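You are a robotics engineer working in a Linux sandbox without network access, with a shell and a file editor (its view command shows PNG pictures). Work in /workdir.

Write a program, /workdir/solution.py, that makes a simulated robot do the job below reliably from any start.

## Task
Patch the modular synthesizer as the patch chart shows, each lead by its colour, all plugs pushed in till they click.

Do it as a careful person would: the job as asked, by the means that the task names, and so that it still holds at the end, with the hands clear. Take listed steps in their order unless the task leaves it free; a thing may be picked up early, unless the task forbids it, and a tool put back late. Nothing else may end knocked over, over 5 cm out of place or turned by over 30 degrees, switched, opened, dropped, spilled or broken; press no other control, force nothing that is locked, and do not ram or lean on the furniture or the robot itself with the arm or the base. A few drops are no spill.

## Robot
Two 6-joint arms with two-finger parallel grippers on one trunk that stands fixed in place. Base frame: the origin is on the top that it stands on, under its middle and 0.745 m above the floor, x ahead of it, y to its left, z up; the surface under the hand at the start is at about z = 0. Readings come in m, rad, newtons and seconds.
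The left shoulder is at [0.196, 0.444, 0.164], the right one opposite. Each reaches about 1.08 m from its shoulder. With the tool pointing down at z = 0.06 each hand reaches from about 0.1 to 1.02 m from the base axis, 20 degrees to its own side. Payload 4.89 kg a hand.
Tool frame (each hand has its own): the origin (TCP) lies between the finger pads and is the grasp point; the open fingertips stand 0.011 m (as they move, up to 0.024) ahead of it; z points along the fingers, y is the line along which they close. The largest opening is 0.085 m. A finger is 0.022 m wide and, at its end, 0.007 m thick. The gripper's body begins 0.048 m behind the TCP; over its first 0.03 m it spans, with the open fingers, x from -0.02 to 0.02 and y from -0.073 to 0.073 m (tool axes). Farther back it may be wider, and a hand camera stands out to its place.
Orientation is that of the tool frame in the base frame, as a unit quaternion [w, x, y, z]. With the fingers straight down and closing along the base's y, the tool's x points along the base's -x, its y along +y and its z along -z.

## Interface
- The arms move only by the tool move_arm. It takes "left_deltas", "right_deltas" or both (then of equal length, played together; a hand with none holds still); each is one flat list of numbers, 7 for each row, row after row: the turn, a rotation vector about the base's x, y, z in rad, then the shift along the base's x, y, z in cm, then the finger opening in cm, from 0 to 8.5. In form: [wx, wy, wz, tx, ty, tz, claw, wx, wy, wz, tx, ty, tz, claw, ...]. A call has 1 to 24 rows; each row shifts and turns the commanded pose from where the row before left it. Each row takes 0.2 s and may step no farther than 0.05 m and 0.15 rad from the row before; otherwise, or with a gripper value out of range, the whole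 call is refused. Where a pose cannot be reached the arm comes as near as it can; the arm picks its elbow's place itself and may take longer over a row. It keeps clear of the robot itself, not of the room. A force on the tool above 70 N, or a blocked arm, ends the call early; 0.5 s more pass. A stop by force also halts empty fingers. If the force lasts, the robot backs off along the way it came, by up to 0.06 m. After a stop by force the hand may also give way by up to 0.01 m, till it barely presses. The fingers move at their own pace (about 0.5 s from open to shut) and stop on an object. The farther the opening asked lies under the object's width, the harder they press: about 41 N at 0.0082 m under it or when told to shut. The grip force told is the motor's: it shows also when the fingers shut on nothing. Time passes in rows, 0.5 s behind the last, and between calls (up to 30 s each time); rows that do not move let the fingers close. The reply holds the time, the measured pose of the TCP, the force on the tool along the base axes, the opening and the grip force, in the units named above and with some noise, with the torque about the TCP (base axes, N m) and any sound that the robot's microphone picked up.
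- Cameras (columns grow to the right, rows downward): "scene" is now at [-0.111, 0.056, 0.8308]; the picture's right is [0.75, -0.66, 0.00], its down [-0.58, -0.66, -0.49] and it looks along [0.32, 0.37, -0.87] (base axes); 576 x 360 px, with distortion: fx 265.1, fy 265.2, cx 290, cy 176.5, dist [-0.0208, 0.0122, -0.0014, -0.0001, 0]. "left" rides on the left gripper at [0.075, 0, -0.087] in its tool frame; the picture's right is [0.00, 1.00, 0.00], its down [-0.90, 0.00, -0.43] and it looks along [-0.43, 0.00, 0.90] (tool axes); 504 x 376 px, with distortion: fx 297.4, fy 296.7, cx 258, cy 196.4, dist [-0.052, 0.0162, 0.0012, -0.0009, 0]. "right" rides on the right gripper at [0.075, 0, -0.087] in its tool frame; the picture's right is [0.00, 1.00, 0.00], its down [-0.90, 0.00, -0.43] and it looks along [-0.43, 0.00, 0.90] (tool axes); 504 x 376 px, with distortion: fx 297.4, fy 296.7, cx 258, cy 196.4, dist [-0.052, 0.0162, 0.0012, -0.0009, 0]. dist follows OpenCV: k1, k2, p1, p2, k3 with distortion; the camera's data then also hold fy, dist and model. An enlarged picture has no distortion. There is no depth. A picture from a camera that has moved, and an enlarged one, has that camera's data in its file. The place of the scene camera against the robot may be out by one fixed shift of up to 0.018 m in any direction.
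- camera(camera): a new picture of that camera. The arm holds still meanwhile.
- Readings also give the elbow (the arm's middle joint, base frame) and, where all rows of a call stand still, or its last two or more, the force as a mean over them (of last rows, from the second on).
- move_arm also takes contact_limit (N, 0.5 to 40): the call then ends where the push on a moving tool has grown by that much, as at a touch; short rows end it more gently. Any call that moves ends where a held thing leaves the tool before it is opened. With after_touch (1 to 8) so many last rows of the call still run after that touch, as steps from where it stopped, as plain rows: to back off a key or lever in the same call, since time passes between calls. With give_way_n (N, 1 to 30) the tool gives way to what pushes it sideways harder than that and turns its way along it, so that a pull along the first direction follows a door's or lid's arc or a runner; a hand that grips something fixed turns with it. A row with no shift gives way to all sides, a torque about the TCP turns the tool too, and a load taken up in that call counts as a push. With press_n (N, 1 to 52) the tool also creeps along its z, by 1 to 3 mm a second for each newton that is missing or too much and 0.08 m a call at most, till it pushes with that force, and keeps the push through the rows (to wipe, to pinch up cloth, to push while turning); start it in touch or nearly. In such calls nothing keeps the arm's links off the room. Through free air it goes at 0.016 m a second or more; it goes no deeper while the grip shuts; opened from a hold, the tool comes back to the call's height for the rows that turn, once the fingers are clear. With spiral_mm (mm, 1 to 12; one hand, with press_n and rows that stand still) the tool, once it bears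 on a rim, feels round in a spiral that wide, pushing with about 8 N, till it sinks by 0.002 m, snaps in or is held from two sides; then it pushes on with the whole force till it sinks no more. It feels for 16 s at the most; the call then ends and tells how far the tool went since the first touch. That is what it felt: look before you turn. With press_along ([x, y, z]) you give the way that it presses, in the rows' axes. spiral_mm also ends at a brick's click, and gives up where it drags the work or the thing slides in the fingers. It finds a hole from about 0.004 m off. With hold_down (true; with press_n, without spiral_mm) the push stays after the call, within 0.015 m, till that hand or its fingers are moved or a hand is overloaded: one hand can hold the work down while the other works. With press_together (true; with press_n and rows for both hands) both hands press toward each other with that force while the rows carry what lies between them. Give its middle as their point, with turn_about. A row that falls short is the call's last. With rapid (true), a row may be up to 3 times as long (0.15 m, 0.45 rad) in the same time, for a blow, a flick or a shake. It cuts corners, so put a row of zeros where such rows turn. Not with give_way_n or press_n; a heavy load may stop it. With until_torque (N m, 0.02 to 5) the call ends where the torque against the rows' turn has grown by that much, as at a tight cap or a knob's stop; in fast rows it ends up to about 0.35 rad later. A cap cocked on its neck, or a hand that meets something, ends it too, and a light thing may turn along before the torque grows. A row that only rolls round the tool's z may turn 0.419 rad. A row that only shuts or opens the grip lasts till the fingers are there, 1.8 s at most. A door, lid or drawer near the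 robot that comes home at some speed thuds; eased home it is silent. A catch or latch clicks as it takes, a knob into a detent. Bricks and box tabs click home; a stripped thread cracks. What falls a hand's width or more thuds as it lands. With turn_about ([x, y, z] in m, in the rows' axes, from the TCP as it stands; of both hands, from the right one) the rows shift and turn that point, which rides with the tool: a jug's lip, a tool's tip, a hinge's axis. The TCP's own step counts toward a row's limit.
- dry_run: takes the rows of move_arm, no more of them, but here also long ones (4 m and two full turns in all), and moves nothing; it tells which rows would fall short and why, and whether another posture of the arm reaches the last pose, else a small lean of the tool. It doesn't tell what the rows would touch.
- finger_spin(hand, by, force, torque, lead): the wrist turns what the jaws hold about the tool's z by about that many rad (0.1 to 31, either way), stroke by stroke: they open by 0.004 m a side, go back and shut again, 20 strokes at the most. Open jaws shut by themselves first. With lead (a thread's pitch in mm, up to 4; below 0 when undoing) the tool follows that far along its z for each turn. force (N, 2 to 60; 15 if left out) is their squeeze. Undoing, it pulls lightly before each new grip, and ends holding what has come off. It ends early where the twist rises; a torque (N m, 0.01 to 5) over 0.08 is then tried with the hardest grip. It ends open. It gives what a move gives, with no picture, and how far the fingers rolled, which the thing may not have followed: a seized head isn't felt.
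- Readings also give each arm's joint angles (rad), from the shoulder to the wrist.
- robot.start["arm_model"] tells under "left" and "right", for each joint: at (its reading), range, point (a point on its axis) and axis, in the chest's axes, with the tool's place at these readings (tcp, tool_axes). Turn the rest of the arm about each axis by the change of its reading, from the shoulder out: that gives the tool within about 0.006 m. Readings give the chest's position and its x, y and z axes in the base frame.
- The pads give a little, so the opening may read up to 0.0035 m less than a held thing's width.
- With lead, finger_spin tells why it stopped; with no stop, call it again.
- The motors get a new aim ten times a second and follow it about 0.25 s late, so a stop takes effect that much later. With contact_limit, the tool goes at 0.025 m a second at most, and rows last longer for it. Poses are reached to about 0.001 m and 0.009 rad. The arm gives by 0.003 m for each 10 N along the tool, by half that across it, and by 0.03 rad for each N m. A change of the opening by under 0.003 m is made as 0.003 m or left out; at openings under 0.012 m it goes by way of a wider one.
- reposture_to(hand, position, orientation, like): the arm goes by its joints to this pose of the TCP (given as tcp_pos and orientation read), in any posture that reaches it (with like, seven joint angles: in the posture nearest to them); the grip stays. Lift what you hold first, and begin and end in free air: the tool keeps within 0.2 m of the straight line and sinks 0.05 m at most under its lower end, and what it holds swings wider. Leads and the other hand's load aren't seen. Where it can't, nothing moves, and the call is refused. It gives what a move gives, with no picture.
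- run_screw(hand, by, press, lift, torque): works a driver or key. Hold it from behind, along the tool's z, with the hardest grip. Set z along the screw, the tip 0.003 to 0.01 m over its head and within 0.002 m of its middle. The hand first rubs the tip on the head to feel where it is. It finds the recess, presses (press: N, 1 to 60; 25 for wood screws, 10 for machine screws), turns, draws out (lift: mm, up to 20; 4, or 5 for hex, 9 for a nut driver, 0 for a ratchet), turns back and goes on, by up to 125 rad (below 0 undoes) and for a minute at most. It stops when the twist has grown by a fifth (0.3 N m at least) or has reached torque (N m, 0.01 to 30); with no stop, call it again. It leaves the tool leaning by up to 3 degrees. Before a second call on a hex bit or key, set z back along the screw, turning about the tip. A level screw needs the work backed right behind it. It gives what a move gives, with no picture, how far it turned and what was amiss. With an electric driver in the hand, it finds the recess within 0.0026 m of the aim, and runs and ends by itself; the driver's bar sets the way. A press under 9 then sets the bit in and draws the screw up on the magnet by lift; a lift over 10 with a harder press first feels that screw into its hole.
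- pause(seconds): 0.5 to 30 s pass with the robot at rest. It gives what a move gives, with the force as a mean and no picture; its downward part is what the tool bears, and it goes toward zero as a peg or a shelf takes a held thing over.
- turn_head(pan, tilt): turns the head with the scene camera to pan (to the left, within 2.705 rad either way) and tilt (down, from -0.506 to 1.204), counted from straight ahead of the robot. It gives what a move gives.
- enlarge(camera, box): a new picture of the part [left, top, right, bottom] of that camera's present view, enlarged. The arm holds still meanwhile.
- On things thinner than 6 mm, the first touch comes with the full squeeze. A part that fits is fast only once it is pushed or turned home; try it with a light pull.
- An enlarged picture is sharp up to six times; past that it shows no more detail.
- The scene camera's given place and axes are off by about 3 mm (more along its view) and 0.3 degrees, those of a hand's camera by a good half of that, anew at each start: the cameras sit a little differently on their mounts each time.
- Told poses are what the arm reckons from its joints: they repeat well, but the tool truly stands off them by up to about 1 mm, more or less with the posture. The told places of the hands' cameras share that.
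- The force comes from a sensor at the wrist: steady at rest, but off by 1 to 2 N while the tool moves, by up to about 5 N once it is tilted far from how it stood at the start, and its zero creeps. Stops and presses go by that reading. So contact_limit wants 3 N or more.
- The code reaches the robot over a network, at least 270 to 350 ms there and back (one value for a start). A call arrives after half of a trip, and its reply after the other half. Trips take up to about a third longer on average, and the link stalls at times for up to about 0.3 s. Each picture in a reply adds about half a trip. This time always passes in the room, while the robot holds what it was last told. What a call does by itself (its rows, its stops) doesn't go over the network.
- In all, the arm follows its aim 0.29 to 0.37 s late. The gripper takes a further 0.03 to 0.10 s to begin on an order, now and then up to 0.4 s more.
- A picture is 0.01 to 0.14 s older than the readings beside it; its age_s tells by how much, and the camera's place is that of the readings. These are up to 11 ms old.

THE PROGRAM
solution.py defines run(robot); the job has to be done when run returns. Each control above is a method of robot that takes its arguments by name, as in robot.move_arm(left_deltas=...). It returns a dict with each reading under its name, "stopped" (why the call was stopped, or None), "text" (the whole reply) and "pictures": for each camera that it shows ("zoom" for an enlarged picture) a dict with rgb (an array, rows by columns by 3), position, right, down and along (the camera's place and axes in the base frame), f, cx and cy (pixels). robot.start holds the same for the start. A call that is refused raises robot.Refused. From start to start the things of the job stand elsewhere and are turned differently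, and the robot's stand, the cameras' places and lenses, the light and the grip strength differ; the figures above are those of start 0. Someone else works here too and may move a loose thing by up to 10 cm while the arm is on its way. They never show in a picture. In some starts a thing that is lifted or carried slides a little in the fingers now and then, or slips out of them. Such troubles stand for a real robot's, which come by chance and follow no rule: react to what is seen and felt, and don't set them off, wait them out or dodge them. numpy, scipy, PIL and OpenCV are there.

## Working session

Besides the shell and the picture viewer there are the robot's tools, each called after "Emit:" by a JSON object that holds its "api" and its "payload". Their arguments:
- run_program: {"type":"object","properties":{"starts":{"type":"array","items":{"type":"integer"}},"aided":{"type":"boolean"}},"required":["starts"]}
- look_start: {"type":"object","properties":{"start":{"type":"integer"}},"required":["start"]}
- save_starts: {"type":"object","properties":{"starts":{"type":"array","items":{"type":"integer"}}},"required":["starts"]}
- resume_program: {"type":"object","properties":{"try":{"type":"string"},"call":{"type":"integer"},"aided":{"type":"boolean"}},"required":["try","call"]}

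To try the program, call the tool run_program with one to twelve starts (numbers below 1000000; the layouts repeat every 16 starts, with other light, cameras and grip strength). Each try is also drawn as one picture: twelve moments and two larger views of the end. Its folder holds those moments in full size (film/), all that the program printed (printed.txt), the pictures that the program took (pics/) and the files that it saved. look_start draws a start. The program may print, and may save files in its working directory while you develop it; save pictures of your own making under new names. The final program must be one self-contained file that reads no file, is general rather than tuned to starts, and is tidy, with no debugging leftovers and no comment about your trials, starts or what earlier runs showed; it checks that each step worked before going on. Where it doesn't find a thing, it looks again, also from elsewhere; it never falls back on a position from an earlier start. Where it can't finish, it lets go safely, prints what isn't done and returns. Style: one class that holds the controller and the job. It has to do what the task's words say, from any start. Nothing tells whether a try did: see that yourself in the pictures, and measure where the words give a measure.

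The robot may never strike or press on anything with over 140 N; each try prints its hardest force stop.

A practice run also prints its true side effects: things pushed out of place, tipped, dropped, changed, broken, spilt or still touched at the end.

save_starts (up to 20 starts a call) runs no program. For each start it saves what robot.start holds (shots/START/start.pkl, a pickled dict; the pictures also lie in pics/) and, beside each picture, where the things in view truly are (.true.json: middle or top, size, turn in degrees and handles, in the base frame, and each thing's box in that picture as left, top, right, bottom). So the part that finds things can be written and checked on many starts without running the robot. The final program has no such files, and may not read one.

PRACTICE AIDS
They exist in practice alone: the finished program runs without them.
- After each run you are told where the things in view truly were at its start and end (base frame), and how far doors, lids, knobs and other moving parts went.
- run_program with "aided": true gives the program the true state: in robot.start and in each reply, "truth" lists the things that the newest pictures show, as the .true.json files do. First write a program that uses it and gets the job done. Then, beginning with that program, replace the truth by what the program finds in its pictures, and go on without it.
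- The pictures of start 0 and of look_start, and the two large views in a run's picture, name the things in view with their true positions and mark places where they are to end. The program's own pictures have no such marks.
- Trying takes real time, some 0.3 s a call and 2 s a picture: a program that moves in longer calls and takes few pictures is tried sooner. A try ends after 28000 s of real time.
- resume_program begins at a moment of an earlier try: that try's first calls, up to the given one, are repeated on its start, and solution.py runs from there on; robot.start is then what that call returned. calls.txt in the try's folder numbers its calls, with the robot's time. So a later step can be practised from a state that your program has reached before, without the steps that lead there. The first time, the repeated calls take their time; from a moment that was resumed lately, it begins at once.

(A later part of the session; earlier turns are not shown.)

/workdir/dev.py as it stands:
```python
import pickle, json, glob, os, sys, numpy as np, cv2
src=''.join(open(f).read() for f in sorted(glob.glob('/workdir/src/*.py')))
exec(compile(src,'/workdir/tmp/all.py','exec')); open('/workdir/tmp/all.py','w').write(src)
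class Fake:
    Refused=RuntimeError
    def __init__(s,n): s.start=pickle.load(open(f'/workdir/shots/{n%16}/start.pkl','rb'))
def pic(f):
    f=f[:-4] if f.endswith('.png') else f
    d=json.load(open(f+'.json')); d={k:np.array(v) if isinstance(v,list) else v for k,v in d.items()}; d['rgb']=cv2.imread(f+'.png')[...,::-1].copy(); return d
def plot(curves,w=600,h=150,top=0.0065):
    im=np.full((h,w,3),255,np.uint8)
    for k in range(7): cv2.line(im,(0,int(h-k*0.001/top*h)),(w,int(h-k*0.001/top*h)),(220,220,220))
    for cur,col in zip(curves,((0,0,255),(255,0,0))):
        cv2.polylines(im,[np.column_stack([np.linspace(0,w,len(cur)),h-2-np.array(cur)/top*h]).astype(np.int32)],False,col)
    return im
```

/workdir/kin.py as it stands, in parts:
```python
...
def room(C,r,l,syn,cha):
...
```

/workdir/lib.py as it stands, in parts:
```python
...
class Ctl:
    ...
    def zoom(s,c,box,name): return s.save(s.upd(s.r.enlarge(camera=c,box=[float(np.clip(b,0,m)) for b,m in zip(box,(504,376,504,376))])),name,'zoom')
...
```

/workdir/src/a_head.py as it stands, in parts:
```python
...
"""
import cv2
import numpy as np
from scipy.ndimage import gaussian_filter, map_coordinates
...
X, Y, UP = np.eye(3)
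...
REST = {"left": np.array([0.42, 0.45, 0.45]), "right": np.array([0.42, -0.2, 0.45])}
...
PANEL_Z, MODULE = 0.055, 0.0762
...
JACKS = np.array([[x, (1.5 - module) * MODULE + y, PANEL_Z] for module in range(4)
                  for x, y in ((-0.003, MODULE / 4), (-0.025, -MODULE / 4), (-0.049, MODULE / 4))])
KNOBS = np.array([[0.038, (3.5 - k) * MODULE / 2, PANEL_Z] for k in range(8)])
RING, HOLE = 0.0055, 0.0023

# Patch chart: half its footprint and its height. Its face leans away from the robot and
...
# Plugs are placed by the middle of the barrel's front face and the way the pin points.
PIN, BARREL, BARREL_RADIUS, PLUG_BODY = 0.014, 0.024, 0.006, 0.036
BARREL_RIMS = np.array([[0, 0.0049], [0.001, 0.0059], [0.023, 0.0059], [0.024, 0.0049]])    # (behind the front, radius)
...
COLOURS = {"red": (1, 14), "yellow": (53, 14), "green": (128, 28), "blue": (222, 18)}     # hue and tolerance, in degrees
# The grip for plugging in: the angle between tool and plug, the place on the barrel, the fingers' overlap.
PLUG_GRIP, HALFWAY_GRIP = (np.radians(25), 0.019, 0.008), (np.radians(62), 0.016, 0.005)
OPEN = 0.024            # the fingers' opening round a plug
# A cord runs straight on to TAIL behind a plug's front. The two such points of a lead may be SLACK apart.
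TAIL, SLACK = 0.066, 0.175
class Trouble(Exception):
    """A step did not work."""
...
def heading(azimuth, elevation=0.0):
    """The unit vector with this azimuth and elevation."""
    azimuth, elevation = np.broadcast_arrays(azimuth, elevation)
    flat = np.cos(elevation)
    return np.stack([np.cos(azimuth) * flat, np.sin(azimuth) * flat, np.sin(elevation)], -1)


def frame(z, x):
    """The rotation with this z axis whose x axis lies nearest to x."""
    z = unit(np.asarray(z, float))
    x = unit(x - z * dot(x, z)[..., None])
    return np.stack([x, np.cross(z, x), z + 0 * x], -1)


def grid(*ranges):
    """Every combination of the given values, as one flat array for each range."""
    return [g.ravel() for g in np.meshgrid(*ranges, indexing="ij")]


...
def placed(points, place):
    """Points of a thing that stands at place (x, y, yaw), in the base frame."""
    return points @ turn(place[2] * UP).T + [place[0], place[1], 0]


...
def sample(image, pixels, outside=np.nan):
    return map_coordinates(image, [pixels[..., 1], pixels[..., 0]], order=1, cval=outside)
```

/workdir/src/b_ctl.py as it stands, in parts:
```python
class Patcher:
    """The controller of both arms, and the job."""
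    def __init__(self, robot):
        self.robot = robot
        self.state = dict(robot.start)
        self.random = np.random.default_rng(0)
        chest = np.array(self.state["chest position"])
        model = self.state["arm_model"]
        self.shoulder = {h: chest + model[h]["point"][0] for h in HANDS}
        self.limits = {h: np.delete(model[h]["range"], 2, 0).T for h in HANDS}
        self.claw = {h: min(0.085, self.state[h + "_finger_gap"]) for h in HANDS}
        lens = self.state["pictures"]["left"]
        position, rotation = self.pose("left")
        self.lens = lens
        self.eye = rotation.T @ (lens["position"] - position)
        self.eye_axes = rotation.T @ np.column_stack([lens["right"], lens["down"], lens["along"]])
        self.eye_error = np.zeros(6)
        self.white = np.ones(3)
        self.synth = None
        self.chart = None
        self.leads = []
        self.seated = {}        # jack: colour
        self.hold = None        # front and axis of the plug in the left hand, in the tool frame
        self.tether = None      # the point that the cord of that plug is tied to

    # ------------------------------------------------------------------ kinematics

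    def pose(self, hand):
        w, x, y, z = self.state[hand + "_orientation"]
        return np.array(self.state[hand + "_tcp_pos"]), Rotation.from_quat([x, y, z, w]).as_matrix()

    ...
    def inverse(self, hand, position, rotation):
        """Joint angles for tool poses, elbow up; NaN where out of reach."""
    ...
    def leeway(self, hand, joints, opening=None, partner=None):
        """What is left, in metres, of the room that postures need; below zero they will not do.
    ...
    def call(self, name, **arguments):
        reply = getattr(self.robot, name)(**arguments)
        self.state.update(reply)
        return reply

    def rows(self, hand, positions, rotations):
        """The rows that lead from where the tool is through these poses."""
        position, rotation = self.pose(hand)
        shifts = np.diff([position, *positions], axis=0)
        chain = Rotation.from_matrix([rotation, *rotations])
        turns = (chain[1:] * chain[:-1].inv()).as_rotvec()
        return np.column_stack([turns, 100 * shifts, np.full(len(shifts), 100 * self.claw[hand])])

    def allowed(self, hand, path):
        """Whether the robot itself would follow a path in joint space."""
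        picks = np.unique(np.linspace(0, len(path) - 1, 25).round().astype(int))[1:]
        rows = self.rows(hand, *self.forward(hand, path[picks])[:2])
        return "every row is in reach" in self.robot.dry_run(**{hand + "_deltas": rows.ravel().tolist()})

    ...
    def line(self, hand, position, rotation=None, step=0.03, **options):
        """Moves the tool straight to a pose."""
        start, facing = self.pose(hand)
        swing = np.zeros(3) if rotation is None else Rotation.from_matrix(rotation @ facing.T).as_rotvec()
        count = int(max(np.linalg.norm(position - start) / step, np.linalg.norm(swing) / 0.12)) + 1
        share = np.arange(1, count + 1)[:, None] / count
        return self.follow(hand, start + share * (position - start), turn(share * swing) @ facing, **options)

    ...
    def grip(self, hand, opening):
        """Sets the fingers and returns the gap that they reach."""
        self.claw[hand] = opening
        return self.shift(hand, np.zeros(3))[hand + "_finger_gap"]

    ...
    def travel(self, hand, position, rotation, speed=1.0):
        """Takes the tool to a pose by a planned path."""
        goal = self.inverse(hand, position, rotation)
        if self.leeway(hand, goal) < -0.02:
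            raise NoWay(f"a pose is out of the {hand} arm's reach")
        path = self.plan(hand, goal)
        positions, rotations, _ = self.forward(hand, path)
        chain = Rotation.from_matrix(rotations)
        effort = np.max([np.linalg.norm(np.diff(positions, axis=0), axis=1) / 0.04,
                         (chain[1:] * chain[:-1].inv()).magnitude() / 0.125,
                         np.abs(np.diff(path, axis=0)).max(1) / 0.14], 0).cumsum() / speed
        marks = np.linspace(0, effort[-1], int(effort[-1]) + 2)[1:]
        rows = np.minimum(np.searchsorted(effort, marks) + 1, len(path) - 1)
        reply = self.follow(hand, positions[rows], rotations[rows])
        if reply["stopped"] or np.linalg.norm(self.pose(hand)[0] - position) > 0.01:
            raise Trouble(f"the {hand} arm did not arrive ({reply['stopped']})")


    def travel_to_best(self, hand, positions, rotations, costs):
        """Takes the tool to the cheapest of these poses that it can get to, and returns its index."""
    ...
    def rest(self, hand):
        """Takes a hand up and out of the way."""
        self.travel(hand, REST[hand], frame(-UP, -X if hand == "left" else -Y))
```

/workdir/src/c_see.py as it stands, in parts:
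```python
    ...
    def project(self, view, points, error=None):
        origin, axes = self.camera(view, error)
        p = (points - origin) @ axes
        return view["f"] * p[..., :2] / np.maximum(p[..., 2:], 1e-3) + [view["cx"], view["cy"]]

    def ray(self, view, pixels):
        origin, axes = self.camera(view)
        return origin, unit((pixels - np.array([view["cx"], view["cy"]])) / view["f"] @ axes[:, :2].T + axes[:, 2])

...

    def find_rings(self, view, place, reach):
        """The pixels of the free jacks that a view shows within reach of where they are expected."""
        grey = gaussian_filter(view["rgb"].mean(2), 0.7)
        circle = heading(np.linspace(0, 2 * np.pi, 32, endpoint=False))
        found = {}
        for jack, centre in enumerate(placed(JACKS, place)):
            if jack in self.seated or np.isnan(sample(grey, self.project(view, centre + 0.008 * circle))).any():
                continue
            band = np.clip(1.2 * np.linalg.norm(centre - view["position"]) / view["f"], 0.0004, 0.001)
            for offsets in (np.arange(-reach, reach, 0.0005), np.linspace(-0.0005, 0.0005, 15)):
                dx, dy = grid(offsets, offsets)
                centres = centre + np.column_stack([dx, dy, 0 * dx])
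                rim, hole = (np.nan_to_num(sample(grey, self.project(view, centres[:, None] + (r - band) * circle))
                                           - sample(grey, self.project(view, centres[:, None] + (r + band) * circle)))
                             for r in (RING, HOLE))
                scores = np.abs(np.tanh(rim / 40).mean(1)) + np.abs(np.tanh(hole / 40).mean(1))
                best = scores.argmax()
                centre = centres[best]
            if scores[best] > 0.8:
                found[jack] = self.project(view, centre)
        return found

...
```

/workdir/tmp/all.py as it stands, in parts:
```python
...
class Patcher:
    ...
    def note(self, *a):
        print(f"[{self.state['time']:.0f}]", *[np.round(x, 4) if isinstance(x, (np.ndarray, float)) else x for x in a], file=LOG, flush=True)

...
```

View /workdir/tmp/m.png

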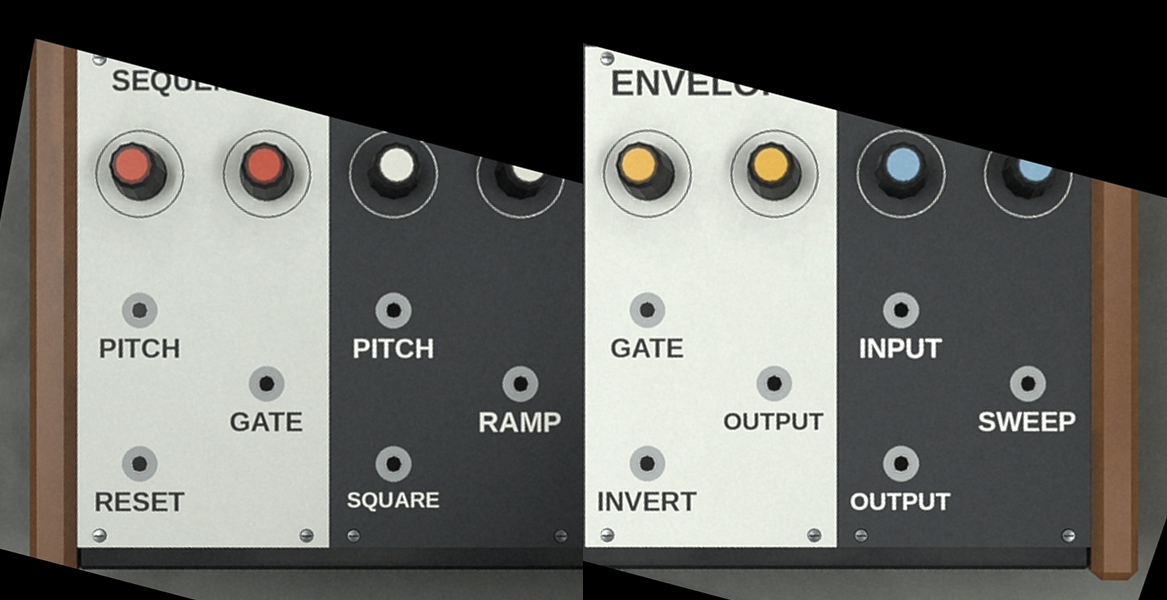

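```bash
cd /workdir && cp -r src tmp/src_016 && python3 - <<'E'
import re
def sub(f,a,b,n=1):
    s=open(f).read(); assert s.count(a)>=1,(f,a); open(f,'w').write(s.replace(a,b) if n==0 else s.replace(a,b,n))
A,B,C,D='src/a_head.py','src/b_ctl.py','src/c_see.py','src/d_plug.py'
sub(A,'import cv2\n','from contextlib import suppress\n\nimport cv2\n')
sub(A,'RING, HOLE = 0.0055, 0.0023\n','MARKS = np.vstack([JACKS, KNOBS])\nRING, HOLE, DIAL = 0.0055, 0.0023, 0.013        # radii: of a jack, of its hole, of the line printed round a knob\n')
sub(A,'''PIN, BARREL, BARREL_RADIUS, PLUG_BODY = 0.014, 0.024, 0.006, 0.036''','''PIN, PIN_RADIUS, BARREL, BARREL_RADIUS, PLUG_BODY = 0.014, 0.00175, 0.024, 0.006, 0.036''')
sub(A,'''# The grip for plugging in: the angle between tool and plug, the place on the barrel, the fingers' overlap.
PLUG_GRIP, HALFWAY_GRIP = (np.radians(25), 0.019, 0.008), (np.radians(62), 0.016, 0.005)
OPEN = 0.024            # the fingers' opening round a plug
''','''# Grips: the angle between tool and plug, the place behind the plug's front, the fingers' overlap.
HALFWAY_GRIP = np.radians(62), 0.016, 0.005
PLUG_GRIP = np.radians(25), 0.019, 0.008
SLEEVE_GRIP = np.radians(25), 0.034, 0.006      # bears on the barrel's back
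OPEN, NARROW = 0.024, 0.017                     # the fingers' openings round a plug
''')
sub(A,'''        self.tether = None      # the point that the cord of that plug is tied to
''','''        self.tether = None      # the point that the cord of that plug is tied to
        self.clicks = 0         # heard so far
        self.setbacks = 0       # with the present lead; the more, the more the choices are varied
''')
sub(B,'''        reply = getattr(self.robot, name)(**arguments)
        self.state.update(reply)
        return reply
''','''        try:
            reply = getattr(self.robot, name)(**arguments)
        except self.robot.Refused as refusal:
            raise Trouble(f"{name} was refused: {refusal}") from refusal
        if isinstance(reply, dict):
            self.state.update(reply)
            self.clicks += "heard:" in reply["text"] and "snap" in reply["text"]
        return reply
''')
sub(B,'''self.robot.dry_run(**{hand + "_deltas": rows.ravel().tolist()})''','''self.call("dry_run", **{hand + "_deltas": rows.ravel().tolist()})''')
sub(B,'''({reply['stopped']})")


''','''({reply['stopped']})")

''')
sub(B,'''        self.travel(hand, REST[hand], frame(-UP, -X if hand == "left" else -Y))
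''','''        if np.linalg.norm(self.pose(hand)[0] - REST[hand]) > 0.01:
            self.travel(hand, REST[hand], frame(-UP, -X if hand == "left" else -Y))

    def back_off(self, hand, by=0.06):
        """Opens the fingers and draws the hand back along its own axis, if there is room."""
        self.grip(hand, OPEN)
        position, rotation = self.pose(hand)
        positions = position - np.outer([0, by], rotation[:, 2])
        here, there = self.leeway(hand, self.inverse(hand, positions, np.array([rotation] * 2)))
        if there > min(here, 0):
            self.line(hand, positions[1], step=0.015)

    def varied(self, costs):
        """Costs with a share of chance in them, so that what has failed is not just repeated."""
        return costs + self.random.normal(0, 0.08 * min(self.setbacks, 3), len(costs))
''')
s=open(C).read()
i=s.index('    def find_rings'); 
s=s[:i]+'''    def find_marks(self, view, place, reach):
        """The pixels of the free jacks and the knobs that a view shows within reach of where they are expected."""
        def round_about(radius):
            return sample(grey, self.project(view, centres[:, None] + radius * circle))

        def contrast(difference):
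            return np.tanh(np.nan_to_num(difference)).mean(1)

        grey = gaussian_filter(view["rgb"].mean(2), 0.7)
        circle = heading(np.linspace(0, 2 * np.pi, 32, endpoint=False))
        found = {}
        for mark, centre in enumerate(placed(MARKS, place)):
            if mark in self.seated or np.isnan(sample(grey, self.project(view, centre + 0.008 * circle))).any():
                continue
            band = np.clip(1.2 * np.linalg.norm(centre - view["position"]) / view["f"], 0.0004, 0.001)
            for offsets in (np.arange(-reach, reach, 0.0005), np.linspace(-0.0005, 0.0005, 15)):
                centres = centre + np.column_stack(grid(offsets, offsets, [0]))
                if mark < len(JACKS):
                    scores = sum(np.abs(contrast((round_about(r - band) - round_about(r + band)) / 40)) for r in (RING, HOLE))
                else:
                    ground = round_about(DIAL - 2 * band) + round_about(DIAL + 2 * band)
                    scores = 2 * np.abs(contrast((2 * round_about(DIAL) - ground) / 20))
                best = scores.argmax()
                centre = centres[best]
            if scores[best] > 0.9:
                found[mark] = self.project(view, centre)
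        return found

    def fit_panel(self, views, place, reach, calibrate=False):
        """Fits the synthesizer's place to its marks and, if asked, the camera's mount too. None if too few agree."""
        seen = [(view, marks) for view in views if (marks := self.find_marks(view, place, reach))]

        def misses(p):
            error = p[3:] if calibrate else None
            return np.vstack([(self.project(view, placed(MARKS[list(marks)], p), error) - list(marks.values()))
                              * np.linalg.norm(view["position"] - [p[0], p[1], PANEL_Z]) / view["f"]
                              for view, marks in seen])

        def residuals(p):
            return np.r_[misses(p).ravel() / 0.0003, p[3:] / np.repeat([0.001, 0.002], 3)[:len(p) - 3]]

        if sum(len(marks) for _, marks in seen) < 3:
            return None
        start = np.r_[place, self.eye_error] if calibrate else place
        fit = least_squares(residuals, start, loss="soft_l1", x_scale=1e-3).x
        good = np.linalg.norm(misses(fit), axis=1) < 0.001
        self.note("panel", fit * 1000, good.sum(), len(good), np.median(np.abs(misses(fit))) * 1000)
        if good.sum() < max(3, 0.6 * len(good)):
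            return None
        if calibrate:
            self.eye_error = fit[3:]
        return fit[:3]

'''
open(C,'w').write(s)
E
cat > tmp/t9.py <<'E'
exec(open('/workdir/dev.py').read())
import time
for run,st,sts,names in (('016_start1',1,'state220',['299_zoom','300_zoom']),('016_start6',6,'state369',None),('016_start4',4,None,None)):
    c=Patcher(Fake(st)); f=f'runs/{run}/{sts}.pkl' if sts else sorted(glob.glob(f'runs/{run}/state*.pkl'),key=lambda s:int(s.split('state')[1][:-4]))[-1]
    c.__dict__.update(pickle.load(open(f,'rb')))
    fs=[f'runs/{run}/pics/{n}' for n in names] if names else sorted(glob.glob(f'runs/{run}/pics/*zoom.png'))[-2:]
    for f in fs:
        v=pic(f)
        for reach in (0.004,0.018):
            t=time.time(); m=c.find_marks(v,c.synth,reach); t=time.time()-t; print(f,reach,list(m),round(t,2)); c.fit_panel([v],c.synth,reach)
    fs=sorted(glob.glob(f'runs/{run}/pics/*zoom.png')); c.seated={}
    for f in fs[2:7]:
        v=pic(f); m=c.find_marks(v,c.synth,0.005); print(f,list(m)); c.fit_panel([v],c.synth,0.005)
        print({k:((placed(MARKS[k],c.synth)-(lambda o,r:o+r*(PANEL_Z-o[2])/r[2])(*c.ray(v,u)))[:2]*1000).round(1).tolist() for k,u in m.items()} if st==6 else '')
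E
python3 tmp/t9.py | cut -c1-330
```

```text
Traceback (most recent call last):
  File "<stdin>", line 17, in <module>
  File "<stdin>", line 3, in sub
AssertionError: ('src/a_head.py', '        self.tether = None      # the point that the cord of that plug is tied to\n')
Traceback (most recent call last):
  File "/workdir/tmp/t9.py", line 10, in <module>
    t=time.time(); m=c.find_marks(v,c.synth,reach); t=time.time()-t; print(f,reach,list(m),round(t,2)); c.fit_panel([v],c.synth,reach)
                     ^^^^^^^^^^^^
AttributeError: 'Patcher' object has no attribute 'find_marks'
```

```bash
cd /workdir && cp tmp/src_016/* src/ && grep -c "self.tether = None" src/*.py && python3 - <<'E'
import re
def sub(f,a,b,n=1):
    s=open(f).read(); assert s.count(a)>=1,(f,a); open(f,'w').write(s.replace(a,b) if n==0 else s.replace(a,b,n))
A,B,C,D='src/a_head.py','src/b_ctl.py','src/c_see.py','src/d_plug.py'
sub(A,'import cv2\n','from contextlib import suppress\n\nimport cv2\n')
sub(A,'RING, HOLE = 0.0055, 0.0023\n','MARKS = np.vstack([JACKS, KNOBS])\nRING, HOLE, DIAL = 0.0055, 0.0023, 0.013        # radii: of a jack, of its hole, of the line printed round a knob\n')
sub(A,'''PIN, BARREL, BARREL_RADIUS, PLUG_BODY = 0.014, 0.024, 0.006, 0.036''','''PIN, PIN_RADIUS, BARREL, BARREL_RADIUS, PLUG_BODY = 0.014, 0.00175, 0.024, 0.006, 0.036''')
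sub(A,'''# The grip for plugging in: the angle between tool and plug, the place on the barrel, the fingers' overlap.
PLUG_GRIP, HALFWAY_GRIP = (np.radians(25), 0.019, 0.008), (np.radians(62), 0.016, 0.005)
OPEN = 0.024            # the fingers' opening round a plug
''','''# Grips: the angle between tool and plug, the place behind the plug's front, the fingers' overlap.
HALFWAY_GRIP = np.radians(62), 0.016, 0.005
PLUG_GRIP = np.radians(25), 0.019, 0.008
SLEEVE_GRIP = np.radians(25), 0.034, 0.006      # bears on the barrel's back
OPEN, NARROW = 0.024, 0.017                     # the fingers' openings round a plug
''')
sub(B,'''        self.tether = None      # the point that the cord of that plug is tied to
''','''        self.tether = None      # the point that the cord of that plug is tied to
        self.clicks = 0         # heard so far
        self.setbacks = 0       # with the present lead; the more, the more the choices are varied
''')
sub(B,'''        reply = getattr(self.robot, name)(**arguments)
        self.state.update(reply)
        return reply
''','''        try:
            reply = getattr(self.robot, name)(**arguments)
        except self.robot.Refused as refusal:
            raise Trouble(f"{name} was refused: {refusal}") from refusal
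        if isinstance(reply, dict):
            self.state.update(reply)
            self.clicks += any(line.startswith("heard") and "snap" in line for line in reply["text"].splitlines())
        return reply
''')
sub(B,'''self.robot.dry_run(**{hand + "_deltas": rows.ravel().tolist()})''','''self.call("dry_run", **{hand + "_deltas": rows.ravel().tolist()})''')
sub(B,'''({reply['stopped']})")


''','''({reply['stopped']})")

''')
sub(B,'''        self.travel(hand, REST[hand], frame(-UP, -X if hand == "left" else -Y))
''','''        if np.linalg.norm(self.pose(hand)[0] - REST[hand]) > 0.01:
            self.travel(hand, REST[hand], frame(-UP, -X if hand == "left" else -Y))

    def back_off(self, hand, by=0.06):
        """Opens the fingers and draws the hand back along its own axis, if there is room."""
        self.grip(hand, OPEN)
        position, rotation = self.pose(hand)
        positions = position - np.outer([0, by], rotation[:, 2])
        here, there = self.leeway(hand, self.inverse(hand, positions, np.array([rotation] * 2)))
        if there > min(here, 0):
            self.line(hand, positions[1], step=0.015)

    def varied(self, costs):
        """Costs with a share of chance in them, so that what has failed is not just repeated."""
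        return costs + self.random.normal(0, 0.08 * min(self.setbacks, 3), len(costs))
''')
s=open(C).read()
i=s.index('    def find_rings'); 
s=s[:i]+'''    def find_marks(self, view, place, reach):
        """The pixels of the free jacks and the knobs that a view shows within reach of where they are expected."""
        def round_about(radius):
            return sample(grey, self.project(view, centres[:, None] + radius * circle))

        def contrast(difference):
            return np.tanh(np.nan_to_num(difference)).mean(1)

        grey = gaussian_filter(view["rgb"].mean(2), 0.7)
        circle = heading(np.linspace(0, 2 * np.pi, 32, endpoint=False))
        found = {}
        for mark, centre in enumerate(placed(MARKS, place)):
            if mark in self.seated or np.isnan(sample(grey, self.project(view, centre + 0.008 * circle))).any():
                continue
            band = np.clip(1.2 * np.linalg.norm(centre - view["position"]) / view["f"], 0.0004, 0.001)
            for offsets in (np.arange(-reach, reach, 0.0005), np.linspace(-0.0005, 0.0005, 15)):
                centres = centre + np.column_stack(grid(offsets, offsets, [0]))
                if mark < len(JACKS):
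                    scores = sum(np.abs(contrast((round_about(r - band) - round_about(r + band)) / 40)) for r in (RING, HOLE))
                else:
                    ground = round_about(DIAL - 2 * band) + round_about(DIAL + 2 * band)
                    scores = 2 * np.abs(contrast((2 * round_about(DIAL) - ground) / 20))
                best = scores.argmax()
                centre = centres[best]
            if scores[best] > 0.9:
                found[mark] = self.project(view, centre)
        return found

    def fit_panel(self, views, place, reach, calibrate=False):
        """Fits the synthesizer's place to its marks and, if asked, the camera's mount too. None if too few agree."""
        seen = [(view, marks) for view in views if (marks := self.find_marks(view, place, reach))]

        def misses(p):
            error = p[3:] if calibrate else None
            return np.vstack([(self.project(view, placed(MARKS[list(marks)], p), error) - list(marks.values()))
                              * np.linalg.norm(view["position"] - [p[0], p[1], PANEL_Z]) / view["f"]
                              for view, marks in seen])

        def residuals(p):
            return np.r_[misses(p).ravel() / 0.0003, p[3:] / np.repeat([0.001, 0.002], 3)[:len(p) - 3]]

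        if sum(len(marks) for _, marks in seen) < 3:
            return None
        start = np.r_[place, self.eye_error] if calibrate else place
        fit = least_squares(residuals, start, loss="soft_l1", x_scale=1e-3).x
        good = np.linalg.norm(misses(fit), axis=1) < 0.001
        self.note("panel", fit * 1000, good.sum(), len(good), np.median(np.abs(misses(fit))) * 1000)
        if good.sum() < max(3, 0.6 * len(good)):
            return None
        if calibrate:
            self.eye_error = fit[3:]
        return fit[:3]

'''
open(C,'w').write(s)
E
python3 tmp/t9.py | cut -c1-330
```

```text
src/a_head.py:0
src/b_ctl.py:1
src/c_see.py:0
src/d_plug.py:0
src/e_job.py:0
src/z_dev.py:0
runs/016_start1/pics/299_zoom 0.004 [9, 11] 0.04
runs/016_start1/pics/299_zoom 0.018 [4, 7, 8, 9, 10, 11, 17, 18, 19] 0.42
[0] panel [294.3195 404.8883  25.0986] 9 9 0.1713
runs/016_start1/pics/300_zoom 0.004 [5, 9, 10, 11] 0.04
[0] panel [287.5741 408.0179 -11.0457] 0 4 1.2389
runs/016_start1/pics/300_zoom 0.018 [4, 5, 7, 8, 9, 10, 11, 15, 16, 17, 18, 19] 0.54
[0] panel [294.3717 404.9618  26.2342] 12 12 0.1402
runs/016_start1/pics/013_zoom.png [0, 1, 2, 3, 4, 5, 6, 7, 8, 9, 10, 11, 12, 13, 14, 15, 16, 17, 18, 19]
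[0] panel [287.2545 406.9784 -16.237 ] 17 20 0.0987

runs/016_start1/pics/016_zoom.png [0, 1, 2, 3, 4, 5, 12, 13, 14, 15]
[0] panel [287.4547 407.6688 -15.9422] 10 10 0.0306

runs/016_start1/pics/020_zoom.png [6, 7, 8, 9, 10, 11, 16, 17, 18, 19]
[0] panel [287.7492 407.7232 -15.7794] 10 10 0.0506

runs/016_start1/pics/023_zoom.png [0, 1, 2, 3, 4, 5, 8, 12, 13, 14]
[0] panel [287.6425 407.8611 -15.6704] 10 10 0.0531

runs/016_start1/pics/027_zoom.png [6, 7, 8, 9, 10, 11, 17, 18, 19]
[0] panel [287.7247 407.8399 -15.5436] 9 9 0.0399

runs/016_start6/pics/456_zoom.png 0.004 [7, 11, 16, 17] 0.02
[0] panel [264.1634 469.6467 255.041 ] 4 4 0.0583
runs/016_start6/pics/456_zoom.png 0.018 [5, 7, 8, 11, 16, 17] 0.28
[0] panel [263.7162 469.4895 261.0814] 4 6 0.322
runs/016_start6/pics/457_zoom.png 0.004 [2, 5, 7, 11, 12, 13, 14, 15, 16, 17] 0.04
[0] panel [264.2912 469.6199 256.5085] 9 10 0.0831
runs/016_start6/pics/457_zoom.png 0.018 [2, 5, 7, 8, 11, 12, 13, 14, 15, 16, 17] 0.51
[0] panel [264.2404 469.6235 256.4295] 9 11 0.1037
runs/016_start6/pics/013_zoom.png [1, 2, 3, 4, 5, 6, 7, 8, 9, 10, 11, 12, 13, 14, 15, 16, 17, 18, 19]
[0] panel [262.7767 469.4927 256.9439] 18 19 0.102
{1: [0.4, 0.5], 2: [0.4, 0.5], 3: [0.5, 0.4], 4: [0.6, 0.4], 5: [0.4, 0.3], 6: [0.6, 0.3], 7: [0.6, 0.2], 8: [0.6, 0.3], 9: [0.6, 0.1], 10: [0.7, 0.0], 11: [0.7, 0.1], 12: [3.3, -3.2], 13: [0.4, 0.4], 14: [0.6, 0.5], 15: [0.7, 0.5], 16: [0.6, 0.5], 17: [0.5, 0.6], 18: [0.8, 0.2], 19: [0.7, 0.3]}
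runs/016_start6/pics/016_zoom.png [0, 1, 2, 3, 4, 5, 6, 12, 13, 14]
[0] panel [263.3095 469.7567 257.1152] 10 10 0.0313
{0: [-0.1, 0.1], 1: [-0.1, 0.0], 2: [-0.0, 0.1], 3: [-0.0, 0.0], 4: [0.0, 0.1], 5: [-0.0, 0.0], 6: [0.0, -0.0], 12: [-0.0, 0.0], 13: [-0.0, 0.2], 14: [0.2, 0.0]}
runs/016_start6/pics/020_zoom.png [6, 7, 8, 9, 10, 11, 16, 17, 18]
[0] panel [263.4146 469.8836 256.8973] 9 9 0.0469
{6: [-0.1, -0.0], 7: [-0.1, -0.0], 8: [-0.1, -0.0], 9: [-0.1, -0.1], 10: [-0.0, -0.1], 11: [-0.0, -0.1], 16: [-0.1, 0.1], 17: [0.0, 0.0], 18: [0.5, -0.1]}
runs/016_start6/pics/023_zoom.png [0, 1, 2, 3, 4, 5, 12, 13, 14]
[0] panel [263.3225 469.9033 257.0435] 9 9 0.0223
{0: [-0.1, -0.0], 1: [0.0, -0.0], 2: [0.1, 0.0], 3: [0.0, -0.0], 4: [0.1, -0.0], 5: [0.1, -0.0], 12: [-0.1, -0.0], 13: [-0.1, 0.0], 14: [-0.1, -0.0]}
runs/016_start6/pics/027_zoom.png [4, 6, 7, 8, 9, 10, 11, 17, 18, 19]
[0] panel [263.3307 469.8556 257.5732] 10 10 0.0337
{4: [0.0, -0.0], 6: [-0.0, -0.0], 7: [0.0, -0.0], 8: [0.0, -0.0], 9: [-0.0, -0.1], 10: [-0.0, -0.1], 11: [0.0, -0.0], 17: [-0.0, 0.1], 18: [-0.0, -0.0], 19: [-0.1, 0.1]}
runs/016_start4/pics/461_zoom.png 0.004 [7, 11, 17, 18, 19] 0.02
[0] panel [297.2351 373.6612 -65.8018] 5 5 0.1716
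runs/016_start4/pics/461_zoom.png 0.018 [7, 11, 17, 18, 19] 0.26
[0] panel [297.2351 373.6612 -65.8018] 5 5 0.1716
runs/016_start4/pics/462_zoom.png 0.004 [7, 11, 17, 18, 19] 0.02
[0] panel [297.2091 373.8167 -65.0374] 5 5 0.0896
runs/016_start4/pics/462_zoom.png 0.018 [7, 11, 17, 18, 19] 0.26
[0] panel [297.2091 373.8167 -65.0374] 5 5 0.0896
runs/016_start4/pics/013_zoom.png [0, 1, 2, 3, 4, 5, 6, 7, 8, 9, 10, 11, 12, 13, 14, 15, 16, 17]
[0] panel [296.7326 372.594  -64.7665] 14 18 0.1149

runs/016_start4/pics/017_zoom.png [0, 1, 2, 3, 4, 5, 12, 13, 14, 15]
[0] panel [296.4883 372.5932 -64.5857] 10 10 0.0263

runs/016_start4/pics/020_zoom.png [6, 7, 8, 9, 10, 11, 15, 16, 17, 18, 19]
[0] panel [296.5991 372.5777 -64.2612] 11 11 0.0421

runs/016_start4/pics/024_zoom.png [0, 1, 2, 3, 4, 5, 8, 12, 13, 14]
[0] panel [296.6353 372.8946 -64.4561] 10 10 0.0442

runs/016_start4/pics/027_zoom.png [6, 7, 8, 9, 10, 11, 17, 18, 19]
[0] panel [296.4821 372.868  -64.1741] 9 9 0.041
```

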